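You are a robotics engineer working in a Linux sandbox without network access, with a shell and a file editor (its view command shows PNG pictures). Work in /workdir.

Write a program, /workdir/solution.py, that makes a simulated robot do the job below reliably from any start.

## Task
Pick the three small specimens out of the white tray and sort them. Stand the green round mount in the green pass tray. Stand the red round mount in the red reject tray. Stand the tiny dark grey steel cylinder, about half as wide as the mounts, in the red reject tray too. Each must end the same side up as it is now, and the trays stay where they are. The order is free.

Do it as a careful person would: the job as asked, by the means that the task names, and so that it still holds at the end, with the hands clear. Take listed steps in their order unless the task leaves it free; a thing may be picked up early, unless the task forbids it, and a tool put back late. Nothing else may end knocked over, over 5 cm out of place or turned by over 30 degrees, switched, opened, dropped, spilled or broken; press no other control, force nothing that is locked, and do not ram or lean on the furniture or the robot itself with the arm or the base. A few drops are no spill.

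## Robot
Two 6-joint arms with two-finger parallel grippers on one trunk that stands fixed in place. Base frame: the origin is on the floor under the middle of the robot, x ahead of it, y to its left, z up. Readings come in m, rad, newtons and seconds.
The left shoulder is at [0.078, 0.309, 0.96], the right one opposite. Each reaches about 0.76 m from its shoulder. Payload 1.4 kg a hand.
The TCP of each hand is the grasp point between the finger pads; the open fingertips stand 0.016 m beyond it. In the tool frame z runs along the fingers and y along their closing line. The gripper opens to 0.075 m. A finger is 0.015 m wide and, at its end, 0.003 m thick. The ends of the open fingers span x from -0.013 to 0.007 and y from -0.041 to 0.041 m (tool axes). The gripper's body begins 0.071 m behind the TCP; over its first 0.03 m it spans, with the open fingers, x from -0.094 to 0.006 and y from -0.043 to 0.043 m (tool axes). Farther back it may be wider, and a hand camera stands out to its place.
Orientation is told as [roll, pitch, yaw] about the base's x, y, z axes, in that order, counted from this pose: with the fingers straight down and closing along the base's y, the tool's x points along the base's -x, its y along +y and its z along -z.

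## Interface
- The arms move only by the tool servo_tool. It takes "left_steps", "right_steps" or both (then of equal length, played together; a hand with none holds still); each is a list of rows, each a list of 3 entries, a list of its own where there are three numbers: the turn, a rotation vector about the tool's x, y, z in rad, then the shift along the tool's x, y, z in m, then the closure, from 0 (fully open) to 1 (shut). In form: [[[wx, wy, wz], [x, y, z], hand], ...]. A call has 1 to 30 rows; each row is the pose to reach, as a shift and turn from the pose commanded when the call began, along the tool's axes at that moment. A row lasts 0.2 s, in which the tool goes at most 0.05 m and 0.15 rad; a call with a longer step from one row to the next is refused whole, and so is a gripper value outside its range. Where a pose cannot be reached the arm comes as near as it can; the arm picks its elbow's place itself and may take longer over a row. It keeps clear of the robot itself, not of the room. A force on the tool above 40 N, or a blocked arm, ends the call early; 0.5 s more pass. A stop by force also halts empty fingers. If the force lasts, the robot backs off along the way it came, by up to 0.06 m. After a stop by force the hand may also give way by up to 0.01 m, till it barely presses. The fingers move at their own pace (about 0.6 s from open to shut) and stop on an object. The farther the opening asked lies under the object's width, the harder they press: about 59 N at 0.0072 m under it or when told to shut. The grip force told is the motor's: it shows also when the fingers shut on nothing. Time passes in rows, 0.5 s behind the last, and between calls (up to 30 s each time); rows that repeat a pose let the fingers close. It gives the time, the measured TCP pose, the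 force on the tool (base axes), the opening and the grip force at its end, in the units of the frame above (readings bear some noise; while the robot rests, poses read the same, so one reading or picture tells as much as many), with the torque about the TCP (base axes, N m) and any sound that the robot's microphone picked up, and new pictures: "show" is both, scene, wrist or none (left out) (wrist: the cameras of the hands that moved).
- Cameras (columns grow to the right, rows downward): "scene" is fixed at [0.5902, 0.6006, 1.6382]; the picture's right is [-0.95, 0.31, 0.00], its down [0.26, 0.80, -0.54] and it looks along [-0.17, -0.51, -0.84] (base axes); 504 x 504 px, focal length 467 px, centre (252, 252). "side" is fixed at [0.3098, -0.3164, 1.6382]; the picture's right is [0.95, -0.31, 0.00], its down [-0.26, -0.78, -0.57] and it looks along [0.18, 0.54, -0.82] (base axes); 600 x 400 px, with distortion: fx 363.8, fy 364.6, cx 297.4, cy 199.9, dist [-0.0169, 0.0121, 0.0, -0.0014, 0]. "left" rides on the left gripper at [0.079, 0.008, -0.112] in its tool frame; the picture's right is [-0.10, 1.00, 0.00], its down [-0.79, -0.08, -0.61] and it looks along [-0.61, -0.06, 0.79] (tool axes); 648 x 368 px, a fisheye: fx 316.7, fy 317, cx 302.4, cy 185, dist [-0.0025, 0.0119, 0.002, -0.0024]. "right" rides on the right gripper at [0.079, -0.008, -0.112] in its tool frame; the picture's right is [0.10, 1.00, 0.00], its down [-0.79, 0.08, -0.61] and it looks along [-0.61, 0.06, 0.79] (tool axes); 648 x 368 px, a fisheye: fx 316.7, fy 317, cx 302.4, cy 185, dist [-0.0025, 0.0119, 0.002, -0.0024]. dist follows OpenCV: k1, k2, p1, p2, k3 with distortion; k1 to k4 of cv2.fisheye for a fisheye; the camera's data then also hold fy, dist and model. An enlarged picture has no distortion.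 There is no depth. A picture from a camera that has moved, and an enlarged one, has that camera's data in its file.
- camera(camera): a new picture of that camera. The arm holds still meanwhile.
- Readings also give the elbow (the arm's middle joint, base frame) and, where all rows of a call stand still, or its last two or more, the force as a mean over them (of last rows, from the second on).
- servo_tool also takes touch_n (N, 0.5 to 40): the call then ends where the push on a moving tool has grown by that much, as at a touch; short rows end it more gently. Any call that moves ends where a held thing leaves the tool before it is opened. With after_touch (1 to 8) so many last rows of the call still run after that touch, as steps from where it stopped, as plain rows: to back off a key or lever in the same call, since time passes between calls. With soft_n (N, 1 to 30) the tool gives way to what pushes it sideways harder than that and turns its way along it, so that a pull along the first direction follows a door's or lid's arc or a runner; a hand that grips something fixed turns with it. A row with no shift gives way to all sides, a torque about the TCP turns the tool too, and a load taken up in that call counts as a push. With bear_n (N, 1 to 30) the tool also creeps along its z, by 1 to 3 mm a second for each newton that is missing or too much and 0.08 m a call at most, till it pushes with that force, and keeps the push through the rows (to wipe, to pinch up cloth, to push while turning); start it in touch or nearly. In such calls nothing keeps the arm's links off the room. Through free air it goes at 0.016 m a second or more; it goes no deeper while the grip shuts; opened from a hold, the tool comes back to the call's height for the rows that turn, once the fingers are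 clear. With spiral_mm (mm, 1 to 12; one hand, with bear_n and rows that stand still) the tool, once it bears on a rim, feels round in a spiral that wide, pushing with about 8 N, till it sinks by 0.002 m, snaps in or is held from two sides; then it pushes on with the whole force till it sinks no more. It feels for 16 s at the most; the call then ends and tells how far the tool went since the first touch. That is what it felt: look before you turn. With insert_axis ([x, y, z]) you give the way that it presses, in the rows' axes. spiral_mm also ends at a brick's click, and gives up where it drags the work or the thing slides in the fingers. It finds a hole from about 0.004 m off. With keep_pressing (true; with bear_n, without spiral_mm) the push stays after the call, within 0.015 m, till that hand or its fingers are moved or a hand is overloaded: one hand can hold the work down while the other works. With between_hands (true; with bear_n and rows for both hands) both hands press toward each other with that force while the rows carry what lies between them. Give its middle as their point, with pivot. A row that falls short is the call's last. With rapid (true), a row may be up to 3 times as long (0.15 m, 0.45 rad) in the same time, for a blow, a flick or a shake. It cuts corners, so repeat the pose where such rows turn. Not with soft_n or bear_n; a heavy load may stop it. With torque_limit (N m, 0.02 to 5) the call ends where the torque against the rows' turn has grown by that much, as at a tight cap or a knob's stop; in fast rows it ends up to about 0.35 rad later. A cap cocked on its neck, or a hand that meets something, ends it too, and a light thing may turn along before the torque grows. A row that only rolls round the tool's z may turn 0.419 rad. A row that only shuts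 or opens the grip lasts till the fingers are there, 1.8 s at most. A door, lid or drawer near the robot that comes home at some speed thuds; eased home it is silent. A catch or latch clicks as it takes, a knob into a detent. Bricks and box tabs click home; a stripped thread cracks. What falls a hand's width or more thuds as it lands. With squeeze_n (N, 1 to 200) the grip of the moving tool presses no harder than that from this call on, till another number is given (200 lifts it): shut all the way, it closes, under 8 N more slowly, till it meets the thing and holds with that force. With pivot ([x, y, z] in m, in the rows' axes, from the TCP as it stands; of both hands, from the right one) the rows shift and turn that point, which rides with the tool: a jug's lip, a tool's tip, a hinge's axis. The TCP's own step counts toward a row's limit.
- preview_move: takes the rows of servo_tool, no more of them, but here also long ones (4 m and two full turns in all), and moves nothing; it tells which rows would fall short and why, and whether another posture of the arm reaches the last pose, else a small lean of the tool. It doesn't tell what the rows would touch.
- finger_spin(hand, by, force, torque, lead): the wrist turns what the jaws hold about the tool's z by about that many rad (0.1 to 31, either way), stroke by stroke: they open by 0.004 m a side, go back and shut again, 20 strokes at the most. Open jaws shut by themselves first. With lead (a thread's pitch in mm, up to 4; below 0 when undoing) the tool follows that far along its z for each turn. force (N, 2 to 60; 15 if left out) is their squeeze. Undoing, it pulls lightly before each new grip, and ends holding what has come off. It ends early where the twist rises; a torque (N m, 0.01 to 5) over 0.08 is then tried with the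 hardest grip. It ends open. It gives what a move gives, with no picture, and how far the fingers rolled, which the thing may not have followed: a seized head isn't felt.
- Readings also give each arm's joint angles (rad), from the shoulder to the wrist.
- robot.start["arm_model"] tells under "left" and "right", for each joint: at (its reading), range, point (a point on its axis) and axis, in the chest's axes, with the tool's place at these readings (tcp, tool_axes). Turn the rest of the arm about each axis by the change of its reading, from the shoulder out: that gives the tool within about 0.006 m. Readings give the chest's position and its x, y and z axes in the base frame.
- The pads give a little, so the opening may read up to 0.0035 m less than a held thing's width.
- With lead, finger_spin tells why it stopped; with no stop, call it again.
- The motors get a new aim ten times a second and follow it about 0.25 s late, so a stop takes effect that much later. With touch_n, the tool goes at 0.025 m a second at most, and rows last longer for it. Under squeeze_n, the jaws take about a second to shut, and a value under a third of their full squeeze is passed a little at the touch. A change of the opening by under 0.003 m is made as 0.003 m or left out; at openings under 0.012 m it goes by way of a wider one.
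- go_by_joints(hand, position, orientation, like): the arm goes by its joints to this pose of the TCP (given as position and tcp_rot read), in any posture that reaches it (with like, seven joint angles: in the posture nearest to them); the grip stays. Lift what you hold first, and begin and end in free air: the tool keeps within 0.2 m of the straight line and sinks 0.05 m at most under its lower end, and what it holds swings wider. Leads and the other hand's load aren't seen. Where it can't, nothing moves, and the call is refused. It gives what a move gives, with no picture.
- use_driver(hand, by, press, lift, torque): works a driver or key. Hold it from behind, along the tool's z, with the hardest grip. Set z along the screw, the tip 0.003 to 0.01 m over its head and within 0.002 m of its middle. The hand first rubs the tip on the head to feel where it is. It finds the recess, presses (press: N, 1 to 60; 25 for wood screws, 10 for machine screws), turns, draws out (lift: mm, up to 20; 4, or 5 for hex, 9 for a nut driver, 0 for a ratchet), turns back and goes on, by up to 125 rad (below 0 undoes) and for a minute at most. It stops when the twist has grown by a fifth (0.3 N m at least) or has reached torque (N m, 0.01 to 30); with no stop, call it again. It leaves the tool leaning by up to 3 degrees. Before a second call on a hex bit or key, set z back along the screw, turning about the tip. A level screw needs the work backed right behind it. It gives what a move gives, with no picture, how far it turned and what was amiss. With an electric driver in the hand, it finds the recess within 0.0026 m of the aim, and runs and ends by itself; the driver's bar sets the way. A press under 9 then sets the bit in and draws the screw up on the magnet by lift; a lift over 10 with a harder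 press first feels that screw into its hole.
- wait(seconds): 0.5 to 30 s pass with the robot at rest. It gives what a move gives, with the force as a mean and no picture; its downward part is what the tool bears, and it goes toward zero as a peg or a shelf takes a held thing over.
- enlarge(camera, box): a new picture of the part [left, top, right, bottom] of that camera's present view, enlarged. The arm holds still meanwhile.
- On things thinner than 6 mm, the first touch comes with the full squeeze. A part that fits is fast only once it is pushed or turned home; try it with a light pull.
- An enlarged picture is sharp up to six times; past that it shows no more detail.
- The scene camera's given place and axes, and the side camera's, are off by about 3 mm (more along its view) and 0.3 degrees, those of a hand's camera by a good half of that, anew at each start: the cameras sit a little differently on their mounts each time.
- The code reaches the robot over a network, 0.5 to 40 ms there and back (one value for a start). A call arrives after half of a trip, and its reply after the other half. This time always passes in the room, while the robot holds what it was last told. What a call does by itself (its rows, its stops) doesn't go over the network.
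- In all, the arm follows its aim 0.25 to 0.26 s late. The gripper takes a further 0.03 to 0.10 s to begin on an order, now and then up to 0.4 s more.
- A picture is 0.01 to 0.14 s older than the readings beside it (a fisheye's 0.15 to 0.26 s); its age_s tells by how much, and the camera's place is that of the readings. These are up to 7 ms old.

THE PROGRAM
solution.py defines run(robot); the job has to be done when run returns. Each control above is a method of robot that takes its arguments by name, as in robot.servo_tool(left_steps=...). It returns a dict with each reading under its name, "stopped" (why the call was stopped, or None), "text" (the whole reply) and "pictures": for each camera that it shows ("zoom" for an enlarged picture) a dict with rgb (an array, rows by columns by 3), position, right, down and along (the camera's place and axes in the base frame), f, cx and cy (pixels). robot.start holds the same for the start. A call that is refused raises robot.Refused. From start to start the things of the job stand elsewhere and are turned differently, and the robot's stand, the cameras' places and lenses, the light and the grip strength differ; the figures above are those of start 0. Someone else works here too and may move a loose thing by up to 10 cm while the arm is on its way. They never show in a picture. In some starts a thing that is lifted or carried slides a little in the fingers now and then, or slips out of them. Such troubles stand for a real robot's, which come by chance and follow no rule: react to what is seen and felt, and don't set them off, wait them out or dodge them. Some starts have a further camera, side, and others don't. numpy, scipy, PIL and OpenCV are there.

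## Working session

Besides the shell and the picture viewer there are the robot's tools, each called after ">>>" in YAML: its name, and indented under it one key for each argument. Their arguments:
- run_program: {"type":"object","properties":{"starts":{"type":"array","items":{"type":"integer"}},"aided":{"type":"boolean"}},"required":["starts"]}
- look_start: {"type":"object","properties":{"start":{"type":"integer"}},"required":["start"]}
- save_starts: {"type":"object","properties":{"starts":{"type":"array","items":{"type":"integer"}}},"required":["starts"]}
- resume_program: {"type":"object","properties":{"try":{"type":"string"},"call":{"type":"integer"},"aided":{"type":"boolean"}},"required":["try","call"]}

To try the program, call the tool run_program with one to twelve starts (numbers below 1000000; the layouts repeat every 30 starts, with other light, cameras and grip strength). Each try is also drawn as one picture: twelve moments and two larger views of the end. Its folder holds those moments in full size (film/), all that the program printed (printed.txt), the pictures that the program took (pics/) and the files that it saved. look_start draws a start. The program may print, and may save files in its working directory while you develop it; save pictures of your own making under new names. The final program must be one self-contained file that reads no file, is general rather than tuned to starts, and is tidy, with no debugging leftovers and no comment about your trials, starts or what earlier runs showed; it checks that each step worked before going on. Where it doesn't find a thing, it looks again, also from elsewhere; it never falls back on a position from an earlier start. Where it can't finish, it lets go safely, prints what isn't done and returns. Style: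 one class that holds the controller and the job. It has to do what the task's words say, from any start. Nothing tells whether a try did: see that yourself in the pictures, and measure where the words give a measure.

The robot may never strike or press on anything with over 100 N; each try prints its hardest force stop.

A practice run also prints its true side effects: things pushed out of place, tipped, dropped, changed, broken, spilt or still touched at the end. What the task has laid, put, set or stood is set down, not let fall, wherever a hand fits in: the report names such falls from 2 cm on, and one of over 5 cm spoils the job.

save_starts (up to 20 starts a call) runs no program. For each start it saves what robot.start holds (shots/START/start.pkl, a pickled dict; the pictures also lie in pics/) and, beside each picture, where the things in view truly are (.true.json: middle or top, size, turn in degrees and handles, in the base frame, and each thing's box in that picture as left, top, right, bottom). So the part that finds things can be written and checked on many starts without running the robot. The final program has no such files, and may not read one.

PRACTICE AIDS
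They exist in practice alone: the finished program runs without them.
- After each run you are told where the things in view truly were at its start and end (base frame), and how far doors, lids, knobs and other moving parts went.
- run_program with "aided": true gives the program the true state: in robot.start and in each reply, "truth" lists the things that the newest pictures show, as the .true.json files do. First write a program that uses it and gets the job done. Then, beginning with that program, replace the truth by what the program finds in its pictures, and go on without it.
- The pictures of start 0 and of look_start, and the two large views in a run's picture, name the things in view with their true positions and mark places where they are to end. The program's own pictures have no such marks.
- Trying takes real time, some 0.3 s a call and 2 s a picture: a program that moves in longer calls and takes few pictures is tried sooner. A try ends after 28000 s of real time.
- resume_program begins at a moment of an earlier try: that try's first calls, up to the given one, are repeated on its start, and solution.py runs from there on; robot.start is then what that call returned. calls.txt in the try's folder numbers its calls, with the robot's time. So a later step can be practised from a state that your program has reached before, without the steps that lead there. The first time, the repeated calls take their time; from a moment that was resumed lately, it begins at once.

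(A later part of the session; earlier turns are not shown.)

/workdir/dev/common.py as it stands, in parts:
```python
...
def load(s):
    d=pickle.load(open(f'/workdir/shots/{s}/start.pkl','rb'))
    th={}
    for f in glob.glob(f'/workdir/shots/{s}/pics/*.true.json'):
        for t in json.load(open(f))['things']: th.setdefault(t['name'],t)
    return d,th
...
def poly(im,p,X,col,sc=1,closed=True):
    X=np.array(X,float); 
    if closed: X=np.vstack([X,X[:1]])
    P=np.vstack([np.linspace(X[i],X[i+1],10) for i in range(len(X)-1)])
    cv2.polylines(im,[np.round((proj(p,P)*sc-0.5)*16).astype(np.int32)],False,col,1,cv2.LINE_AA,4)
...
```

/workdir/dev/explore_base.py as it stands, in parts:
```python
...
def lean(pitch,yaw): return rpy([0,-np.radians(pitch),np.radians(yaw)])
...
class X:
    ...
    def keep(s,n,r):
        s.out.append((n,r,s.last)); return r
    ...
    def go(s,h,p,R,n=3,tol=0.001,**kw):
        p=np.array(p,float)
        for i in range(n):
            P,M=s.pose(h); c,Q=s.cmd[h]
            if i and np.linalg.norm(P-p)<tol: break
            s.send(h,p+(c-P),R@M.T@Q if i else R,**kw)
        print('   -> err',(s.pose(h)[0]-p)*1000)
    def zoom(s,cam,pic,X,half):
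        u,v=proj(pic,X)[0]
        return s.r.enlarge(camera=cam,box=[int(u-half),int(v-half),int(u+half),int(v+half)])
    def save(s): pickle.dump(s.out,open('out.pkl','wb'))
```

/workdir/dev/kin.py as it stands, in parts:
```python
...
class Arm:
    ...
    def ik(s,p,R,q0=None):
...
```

```bash
cd /workdir; head -26 runs/003_start6/printed.txt; cat >> dev/common.py <<'E'
def mosaic(ims,cols,name='/workdir/dev/a.png',scale=1):
    H=max(i.shape[0] for i in ims);W=max(i.shape[1] for i in ims)
    ims=[cv2.copyMakeBorder(i,0,H-i.shape[0],0,W-i.shape[1],0) for i in ims]
    while len(ims)%cols: ims.append(np.zeros_like(ims[0]))
    m=np.vstack([np.hstack(ims[i:i+cols]) for i in range(0,len(ims),cols)])
    if scale!=1: m=cv2.resize(m,None,fx=scale,fy=scale,interpolation=cv2.INTER_AREA)
    cv2.imwrite(name,m[:,:,::-1])
E
cd dev; python3 -c "
from common import *
o=pickle.load(open('../runs/003_start6/out.pkl','rb'))
ims=[list(r['pictures'].values())[0]['rgb'] for n,r,l in o]
mosaic([ims[i] for i in (0,1,3,2,5,4)],3,scale=0.8)
"
```

```text
t 2.2 right cmd [ 0.2  -0.25  1.  ] meas-cmd mm [ 2.6 -0.6  1.1] deg [-0.5 -0.7  0.2] F [2.4, 2.0, 0.7] gap 0.0749 0.1 None
   -> err [ 2.6 -0.6  1.1]
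t 5.1 left cmd [0.3269 0.163  0.954 ] meas-cmd mm [-2.6  0.8 -0.6] deg [ 0.2  0.6 -0.1] F [1.3, -0.2, 1.7] gap 0.0489 0.0 None
t 6.0 left cmd [0.3296 0.1622 0.9546] meas-cmd mm [-1.8 -0.1  0.7] deg [-0.   0.2 -0.1] F [-0.6, 0.8, 1.5] gap 0.0489 0.0 None
   -> err [ 0.8 -0.9  1.3]
t 7.6 left cmd [0.4288 0.1631 0.8933] meas-cmd mm [-3.1  0.6 -0.4] deg [ 0.4 -0.   0.3] F [-1.5, -0.2, 0.2] gap 0.0489 0.1 None
t 8.5 left cmd [0.4301 0.1624 0.8944] meas-cmd mm [-1.3 -0.4  0.1] deg [ 0.3 -0.2  0.4] F [-3.9, 0.6, -1.0] gap 0.0489 0.0 None
t 9.4 left cmd [0.4283 0.1634 0.8939] meas-cmd mm [ 0.6 -1.   0.7] deg [ 0.2 -0.3  0.4] F [-0.3, -0.9, 0.9] gap 0.0489 0.1 None
   -> err [ 1.9 -0.6  0.6]
t 10.6 left cmd [0.4564 0.164  0.8583] meas-cmd mm [-3.6  0.3  0.2] deg [0.1 0.3 0.1] F [-3.5, 0.6, 0.5] gap 0.0489 0.0 None
t 11.6 left cmd [0.4606 0.1627 0.8588] meas-cmd mm [-3.5 -0.3  0. ] deg [0.1 0.3 0.2] F [-3.8, 1.4, 0.0] gap 0.0489 0.0 None
   -> err [ 0.1 -0.6 -0.2]
t 12.6 left cmd [0.4606 0.1647 0.8588] meas-cmd mm [-2.8 -0.4  0.1] deg [0.1 0.3 0.2] F [-2.0, -0.9, -0.2] gap 0.0489 0.1 None
t 13.5 left cmd [0.4606 0.1667 0.8588] meas-cmd mm [-2.2 -0.2  0.2] deg [0.3 0.3 0.4] F [-0.2, -1.1, 0.6] gap 0.0489 0.0 None
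t 14.4 left cmd [0.4606 0.1687 0.8588] meas-cmd mm [-1.1 -0.3  0.4] deg [0.3 0.3 0.4] F [1.3, -1.2, 0.7] gap 0.0489 0.1 None
t 15.4 left cmd [0.4606 0.1707 0.8588] meas-cmd mm [-0.8 -0.9  0.3] deg [0.3 0.3 0.4] F [1.0, -1.9, 0.0] gap 0.0489 0.1 None
t 16.3 left cmd [0.4606 0.1727 0.8588] meas-cmd mm [-0.8 -1.2 -0.7] deg [0.3 0.4 0.4] F [1.6, -1.4, 0.5] gap 0.0489 0.1 None
t 17.2 left cmd [0.4606 0.1707 0.8588] meas-cmd mm [-0.8  0.6 -0.8] deg [0.3 0.4 0.4] F [0.3, -0.9, 0.2] gap 0.0489 0.1 None
t 18.2 left cmd [0.4606 0.1687 0.8588] meas-cmd mm [-1.4  1.4 -0.8] deg [0.3 0.4 0.2] F [-2.4, 1.1, 0.1] gap 0.0489 0.1 None
t 19.1 left cmd [0.4606 0.1667 0.8588] meas-cmd mm [-1.6  2.4 -0.9] deg [0.3 0.3 0.1] F [-1.2, 1.8, -0.6] gap 0.0489 0.1 None
t 20.0 left cmd [0.4606 0.1647 0.8588] meas-cmd mm [-2.3  2.2 -0.6] deg [ 0.2  0.3 -0.1] F [-1.9, 2.0, -1.0] gap 0.0489 0.0 None
t 20.9 left cmd [0.4606 0.1627 0.8588] meas-cmd mm [-1.1  1.6  0.7] deg [ 0.   0.  -0.1] F [-2.7, 2.5, 0.5] gap 0.0489 0.1 None
t 21.9 left cmd [0.4606 0.1627 0.8608] meas-cmd mm [-1.2  1.8 -1.2] deg [ 0.   0.1 -0.1] F [-2.4, 1.9, -0.2] gap 0.0489 0.1 None
t 22.8 left cmd [0.4606 0.1627 0.8628] meas-cmd mm [-0.6  1.3 -1.5] deg [ 0.1  0.2 -0. ] F [-4.9, 2.7, -0.2] gap 0.0489 0.1 None
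t 23.7 left cmd [0.4606 0.1627 0.8648] meas-cmd mm [-1.2  1.6 -3.7] deg [ 0.2  0.3 -0.1] F [-0.4, 1.5, -0.9] gap 0.0489 0.1 None
t 24.7 left cmd [0.4606 0.1627 0.8668] meas-cmd mm [-0.7  1.1 -4.5] deg [ 0.1  0.4 -0.1] F [0.1, 0.8, -1.7] gap 0.0489 0.1 None
```

View /workdir/dev/a.png

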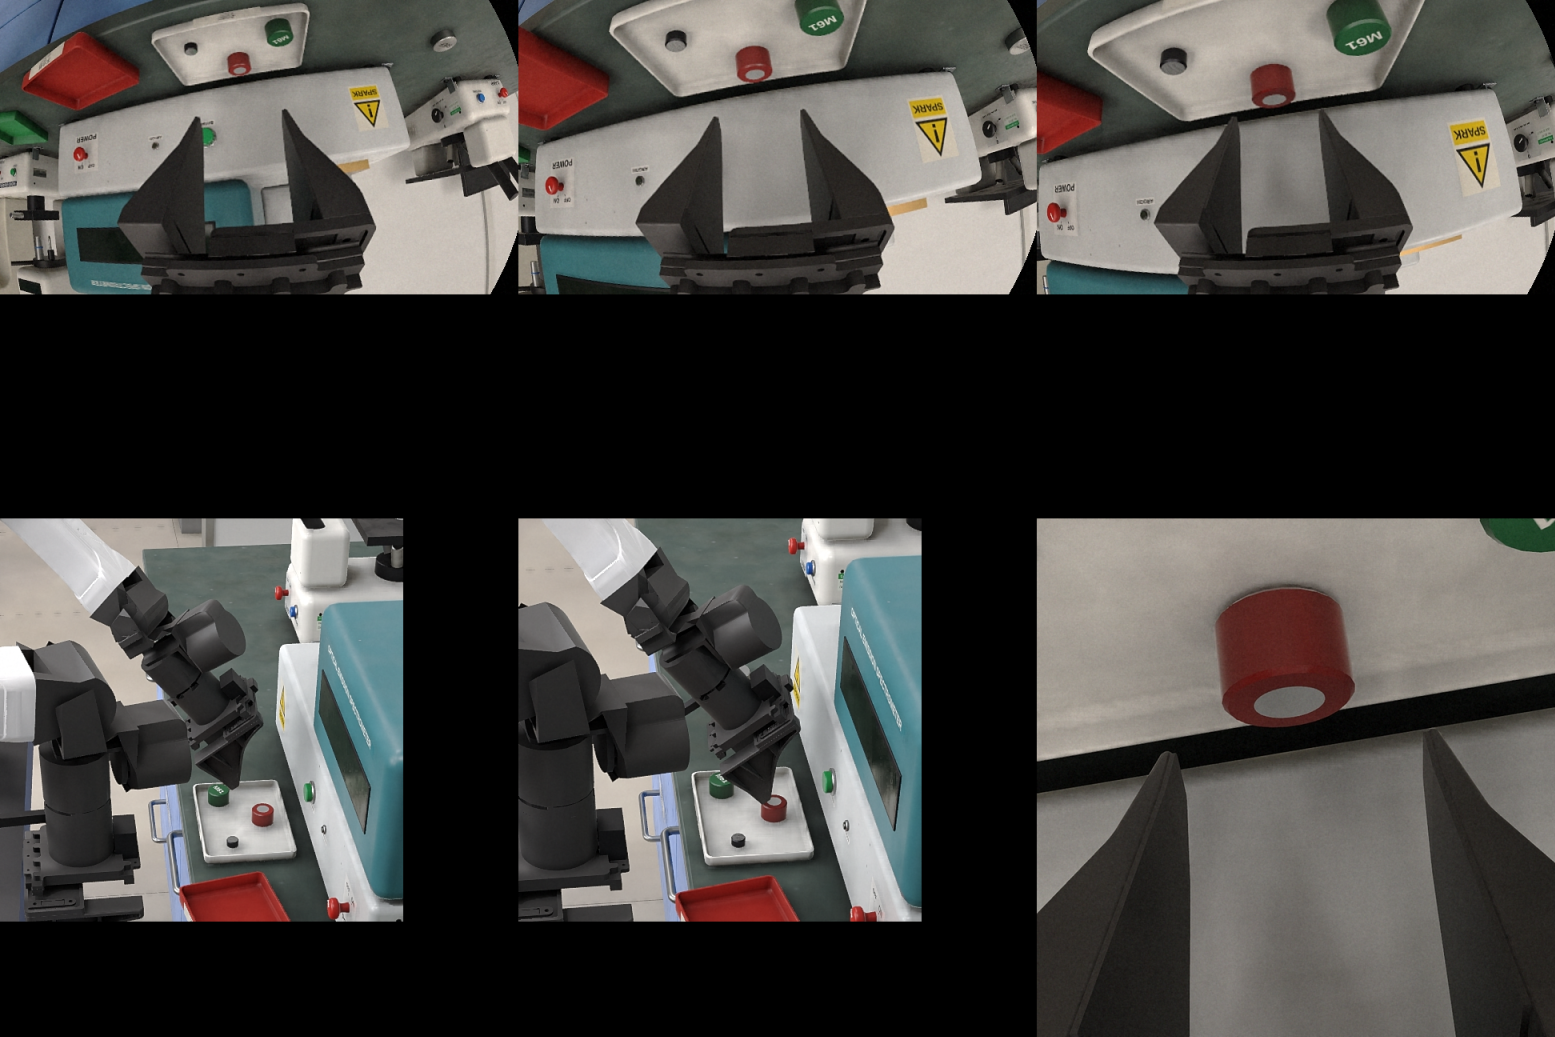

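```bash
cd /workdir/dev; cat >> common.py <<'E'
def rrect(L,W,r,n=5):
    P=[]
    for k,(sx,sy) in enumerate([(1,1),(-1,1),(-1,-1),(1,-1)]):
        for a in np.linspace(0,np.pi/2,n)+k*np.pi/2: P.append([sx*(L/2-r)+r*np.cos(a),sy*(W/2-r)+r*np.sin(a)])
    return np.array(P)
def draw_thing(im,p,t,col,sc=1):
    if 'size' not in t: return
    L,W,H=t['size']; a=np.radians(t['yaw']); R=np.array([[np.cos(a),-np.sin(a)],[np.sin(a),np.cos(a)]])
    P=rrect(L,W,0.008 if 'tray' in t['name'] else L/2,7)@R.T+t['centre'][:2]
    for z in t['foot_top_z']: poly(im,p,np.c_[P,np.full(len(P),z)],col,sc)
E
python3 -c "
from common import *
o=pickle.load(open('../runs/003_start6/out.pkl','rb'))
d,th=load(6)
ims=[]
for i in (0,1,3,4):
    p=list(o[i][1]['pictures'].values())[0]; im=p['rgb'].copy()
    for t in th.values(): draw_thing(im,p,t,(255,255,0))
    ims.append(im[:368])
mosaic(ims,2)
"; cd ..; cat dev/explore_base.py > solution.py; cat >> solution.py <<'E'
def run(robot):
    x=X(robot); T=x.truth; sc=robot.start['pictures']['scene']
    for n in ('white mount tray','red reject tray','green pass tray'):
        x.keep(n,x.zoom('scene',sc,T[n]['centre'],62))
    R=lean(40,0)
    x.go('left',[0.27,0.40,1.0],lean(0,0),n=1)
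    x.go('right',[0.42,-0.3,0.92],R,n=2,grip=0.5)
    x.keep('g',robot.camera(camera='right'))
    x.keep('gz',robot.enlarge(camera='right',box=[180,0,420,200]))
    x.go('right',[0.33,-0.3,1.1],lean(0,0),n=2,grip=1)
    x.keep('f',x.zoom('scene',sc,np.array([0.36,-0.3,1.14]),75))
    x.keep('f2',x.zoom('scene',sc,np.array([0.36,-0.3,1.22]),170))
    x.save()
E
```

```text
(no output)
```

View /workdir/dev/a.png

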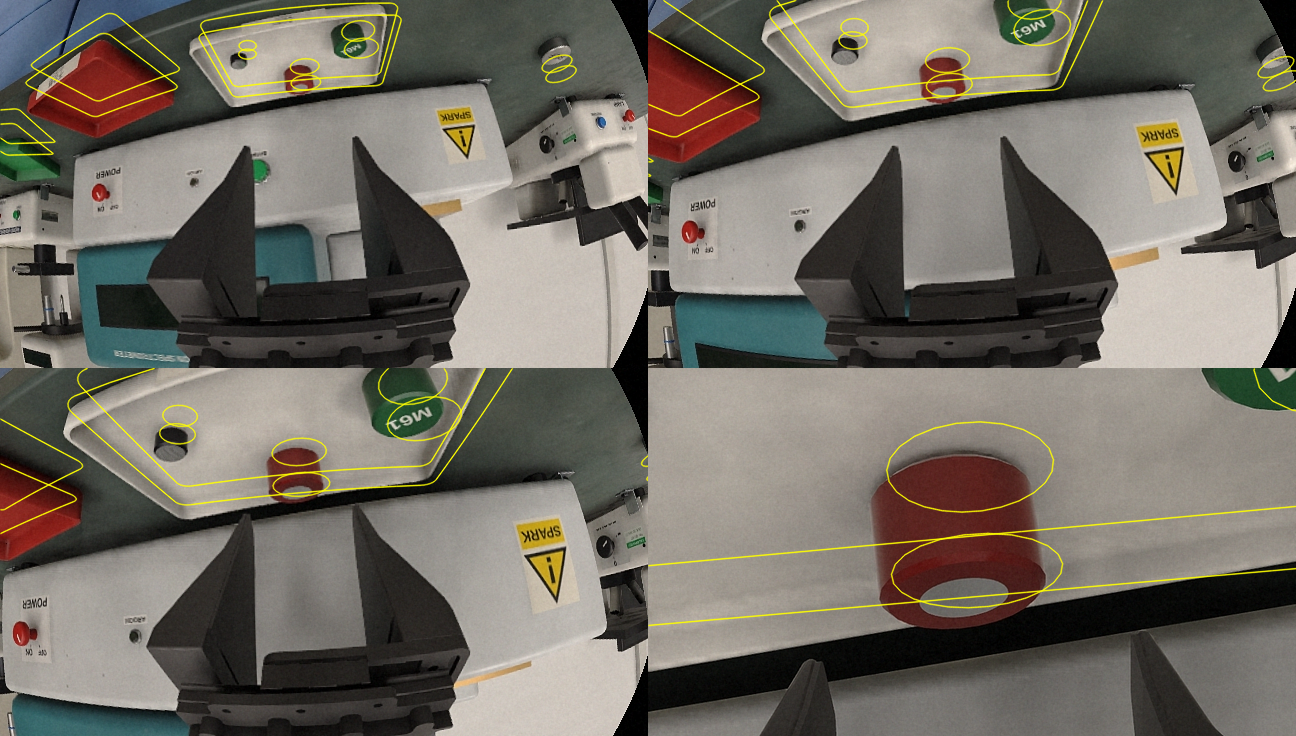

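>>> run_program:
  starts: [6]
  aided: true

```text
start 6: the program ran to its end; ended at 8 s after 12 calls; force stops 0; side effects: none; picture: runs/004_start6/film.png
truly, at the start (base frame, m): etched resin mount middle [0.423, 0.215, 0.814], turned -61.0 degrees; green pass tray middle [0.49, -0.307, 0.811], turned -21.0 degrees; polished resin mount middle [0.477, 0.163, 0.814], turned -101.0 degrees; red reject tray middle [0.417, -0.045, 0.811], turned -79.0 degrees; bolt section middle [0.43, 0.113, 0.809], turned -180.0 degrees; spectrometer setting sample middle [0.47, 0.483, 0.807], turned -100.0 degrees; spectrometer power switch middle [0.515, -0.12, 0.885], turned to 0.0 degrees (shut 0.0, open 70.0); spectrometer spark button middle [0.523, 0.1, 0.89], slid to -0.0 (shut 0.0, open 0.003); white mount tray middle [0.45, 0.163, 0.807], turned -90.0 degrees; microscope picture button middle [0.603, 0.68, 0.865], slid to -0.0 (shut 0.0, open 0.003)
truly, at the end (base frame, m): etched resin mount middle [0.423, 0.215, 0.814], turned -61.0 degrees; green pass tray middle [0.49, -0.307, 0.811], turned -21.0 degrees; polished resin mount middle [0.477, 0.163, 0.814], turned -101.0 degrees; red reject tray middle [0.417, -0.045, 0.811], turned -79.0 degrees; bolt section middle [0.43, 0.113, 0.809], turned -180.0 degrees; spectrometer setting sample middle [0.47, 0.483, 0.807], turned -100.0 degrees; spectrometer power switch middle [0.515, -0.12, 0.885], turned to 0.0 degrees (shut 0.0, open 70.0); white mount tray middle [0.45, 0.163, 0.807], turned -90.0 degrees; micro tester start button middle [0.603, -0.48, 0.865], slid to -0.0 (shut 0.0, open 0.003); spectrometer spark button middle [0.523, 0.1, 0.89], slid to -0.0 (shut 0.0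, open 0.003); micro tester power switch middle [0.595, -0.57, 0.858], turned to 0.0 degrees (shut 0.0, open 70.0); diamond plunger middle [0.74, -0.485, 1.073], slid to 0.0 (shut 0.0, open 0.035)
truly, parts that move: spectrometer power switch turns from 0 (shut) to 70 (open) degrees: 0 at the start, 0 to 0 on the way, 0 at the end; spectrometer spark button slides from 0 (shut) to 3 (open) mm: -0 at the start, -0 to -0 on the way, -0 at the end; microscope picture button slides from 0 (shut) to 3 (open) mm: -0 at the start, -0 to -0 on the way, -0 at the end; micro tester start button slides from 0 (shut) to 3 (open) mm: -0 at the start, -0 to -0 on the way, -0 at the end; third hardness bench drawer slides from 0 (shut) to 380 (open) mm: 0 at the start, 0 to 0 on the way, 0 at the end; micro tester power switch turns from 0 (shut) to 70 (open) degrees: 0 at the start, 0 to 0 on the way, 0 at the end; diamond plunger slides from 0 (shut) to 35 (open) mm: 0 at the start, 0 to 0 on the way, 0 at the end; micro tester turret lever turns from 0 (shut) to 60 (open) degrees: 0 at the start, 0 to 0 on the way, 0 at the end
t 1.4 left cmd [0.27 0.4  1.  ] meas-cmd mm [-1.7  0.5 -3.6] deg [-0.1  0.9  0. ] F [-0.1, 0.7, -3.0] gap 0.0749 0.0 None
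   -> err [-1.7  0.5 -3.6]
t 4.2 right cmd [ 0.42   -0.2999  0.92  ] meas-cmd mm [0.9 0.3 5.5] deg [-0.1 -0.5 -0.2] F [-0.5, 0.7, 2.4] gap 0.038 0.1 None
t 5.1 right cmd [ 0.4191 -0.3003  0.9145] meas-cmd mm [0.2 0.6 4.5] deg [-0.2 -0.3 -0.1] F [-0.2, 0.6, 2.3] gap 0.038 0.0 None
   -> err [-0.7  0.3 -1. ]
t 6.9 right cmd [ 0.3298 -0.3006  1.0955] meas-cmd mm [ 15.8   0.1 -35.1] deg [-0.1 -8.   0.1] F [-4.6, -0.2, -2.9] gap 0.0 41.6 None
t 7.6 right cmd [ 0.3142 -0.3001  1.1351] meas-cmd mm [ 31.4  -0.4 -74.6] deg [ -0.2 -15.9   0.2] F [-4.0, -0.6, -2.1] gap 0.0 41.7 None
   -> err [ 15.6  -0.5 -39.5]
```

```bash
cd /workdir/dev; python3 -c "
from common import *
o=pickle.load(open('../runs/004_start6/out.pkl','rb'))
d,th=load(6)
ims=[]
for i in (0,1,2,4,5,6):
    p=list(o[i][1]['pictures'].values())[0]; im=p['rgb'].copy()
    if i>=5: im=(255*(im/255.)**0.6).astype('uint8')
    if i==4: im=cv2.resize(im,(504,504))
    ims.append(im[:504,:504])
mosaic(ims,3)
"
```

```text
(no output)
```

View /workdir/dev/a.png

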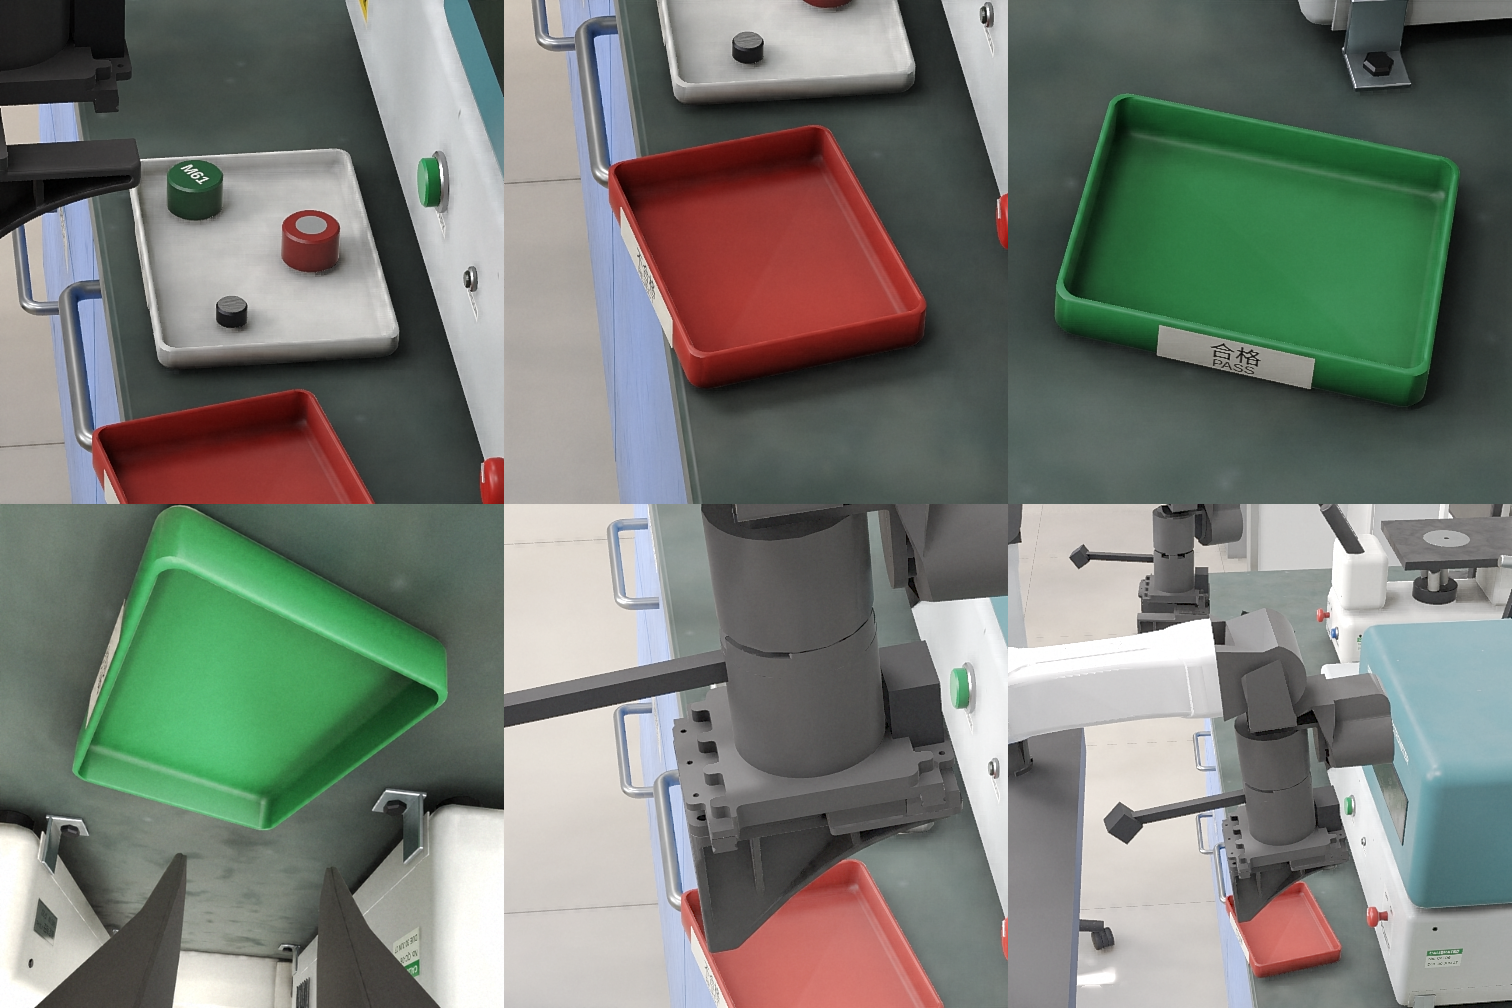

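```bash
cd /workdir; (cat dev/explore_base.py; sed -n '/^class Arm/,$p' dev/kin.py; cat <<'E'
rv=expm
def run(robot):
    x=X(robot); T=x.truth; R=lean(40,0)
    wx=T['white mount tray']['centre'][0]
    park={'left':np.array([0.28,0.45,0.97]),'right':np.array([0.28,-0.45,0.97])}
    for h in park: x.go(h,park[h],R,n=1,grip=0.4)
    x.keep('parked',robot.camera(camera='scene'))
    for h in park:
        a=Arm(robot.start,h)
        names=['white mount tray','red reject tray','green pass tray']
        if h=='right': names=names[::-1]
        for n in names:
            c=np.array(T[n]['centre']); c[2]=0.8
            q,e=a.ik(c+[0,0,0.02],R)
            if e>1e-3 or q[3]<0.5: continue
            for k,off in enumerate(([-0.10,0,0.10],[-0.04,0,0.065])):
                x.go(h,c+off,R,n=2)
                x.keep(f'{h}:{n}:{k}',robot.camera(camera=h))
            x.keep(f'{h}:{n}:z',robot.enlarge(camera=h,box=[210,20,400,210]))
            x.go(h,c+[-0.10,0,0.10],R,n=1)
        x.go(h,park[h],R,n=1)
    x.save()
E
) > solution.py
```

```text
(no output)
```

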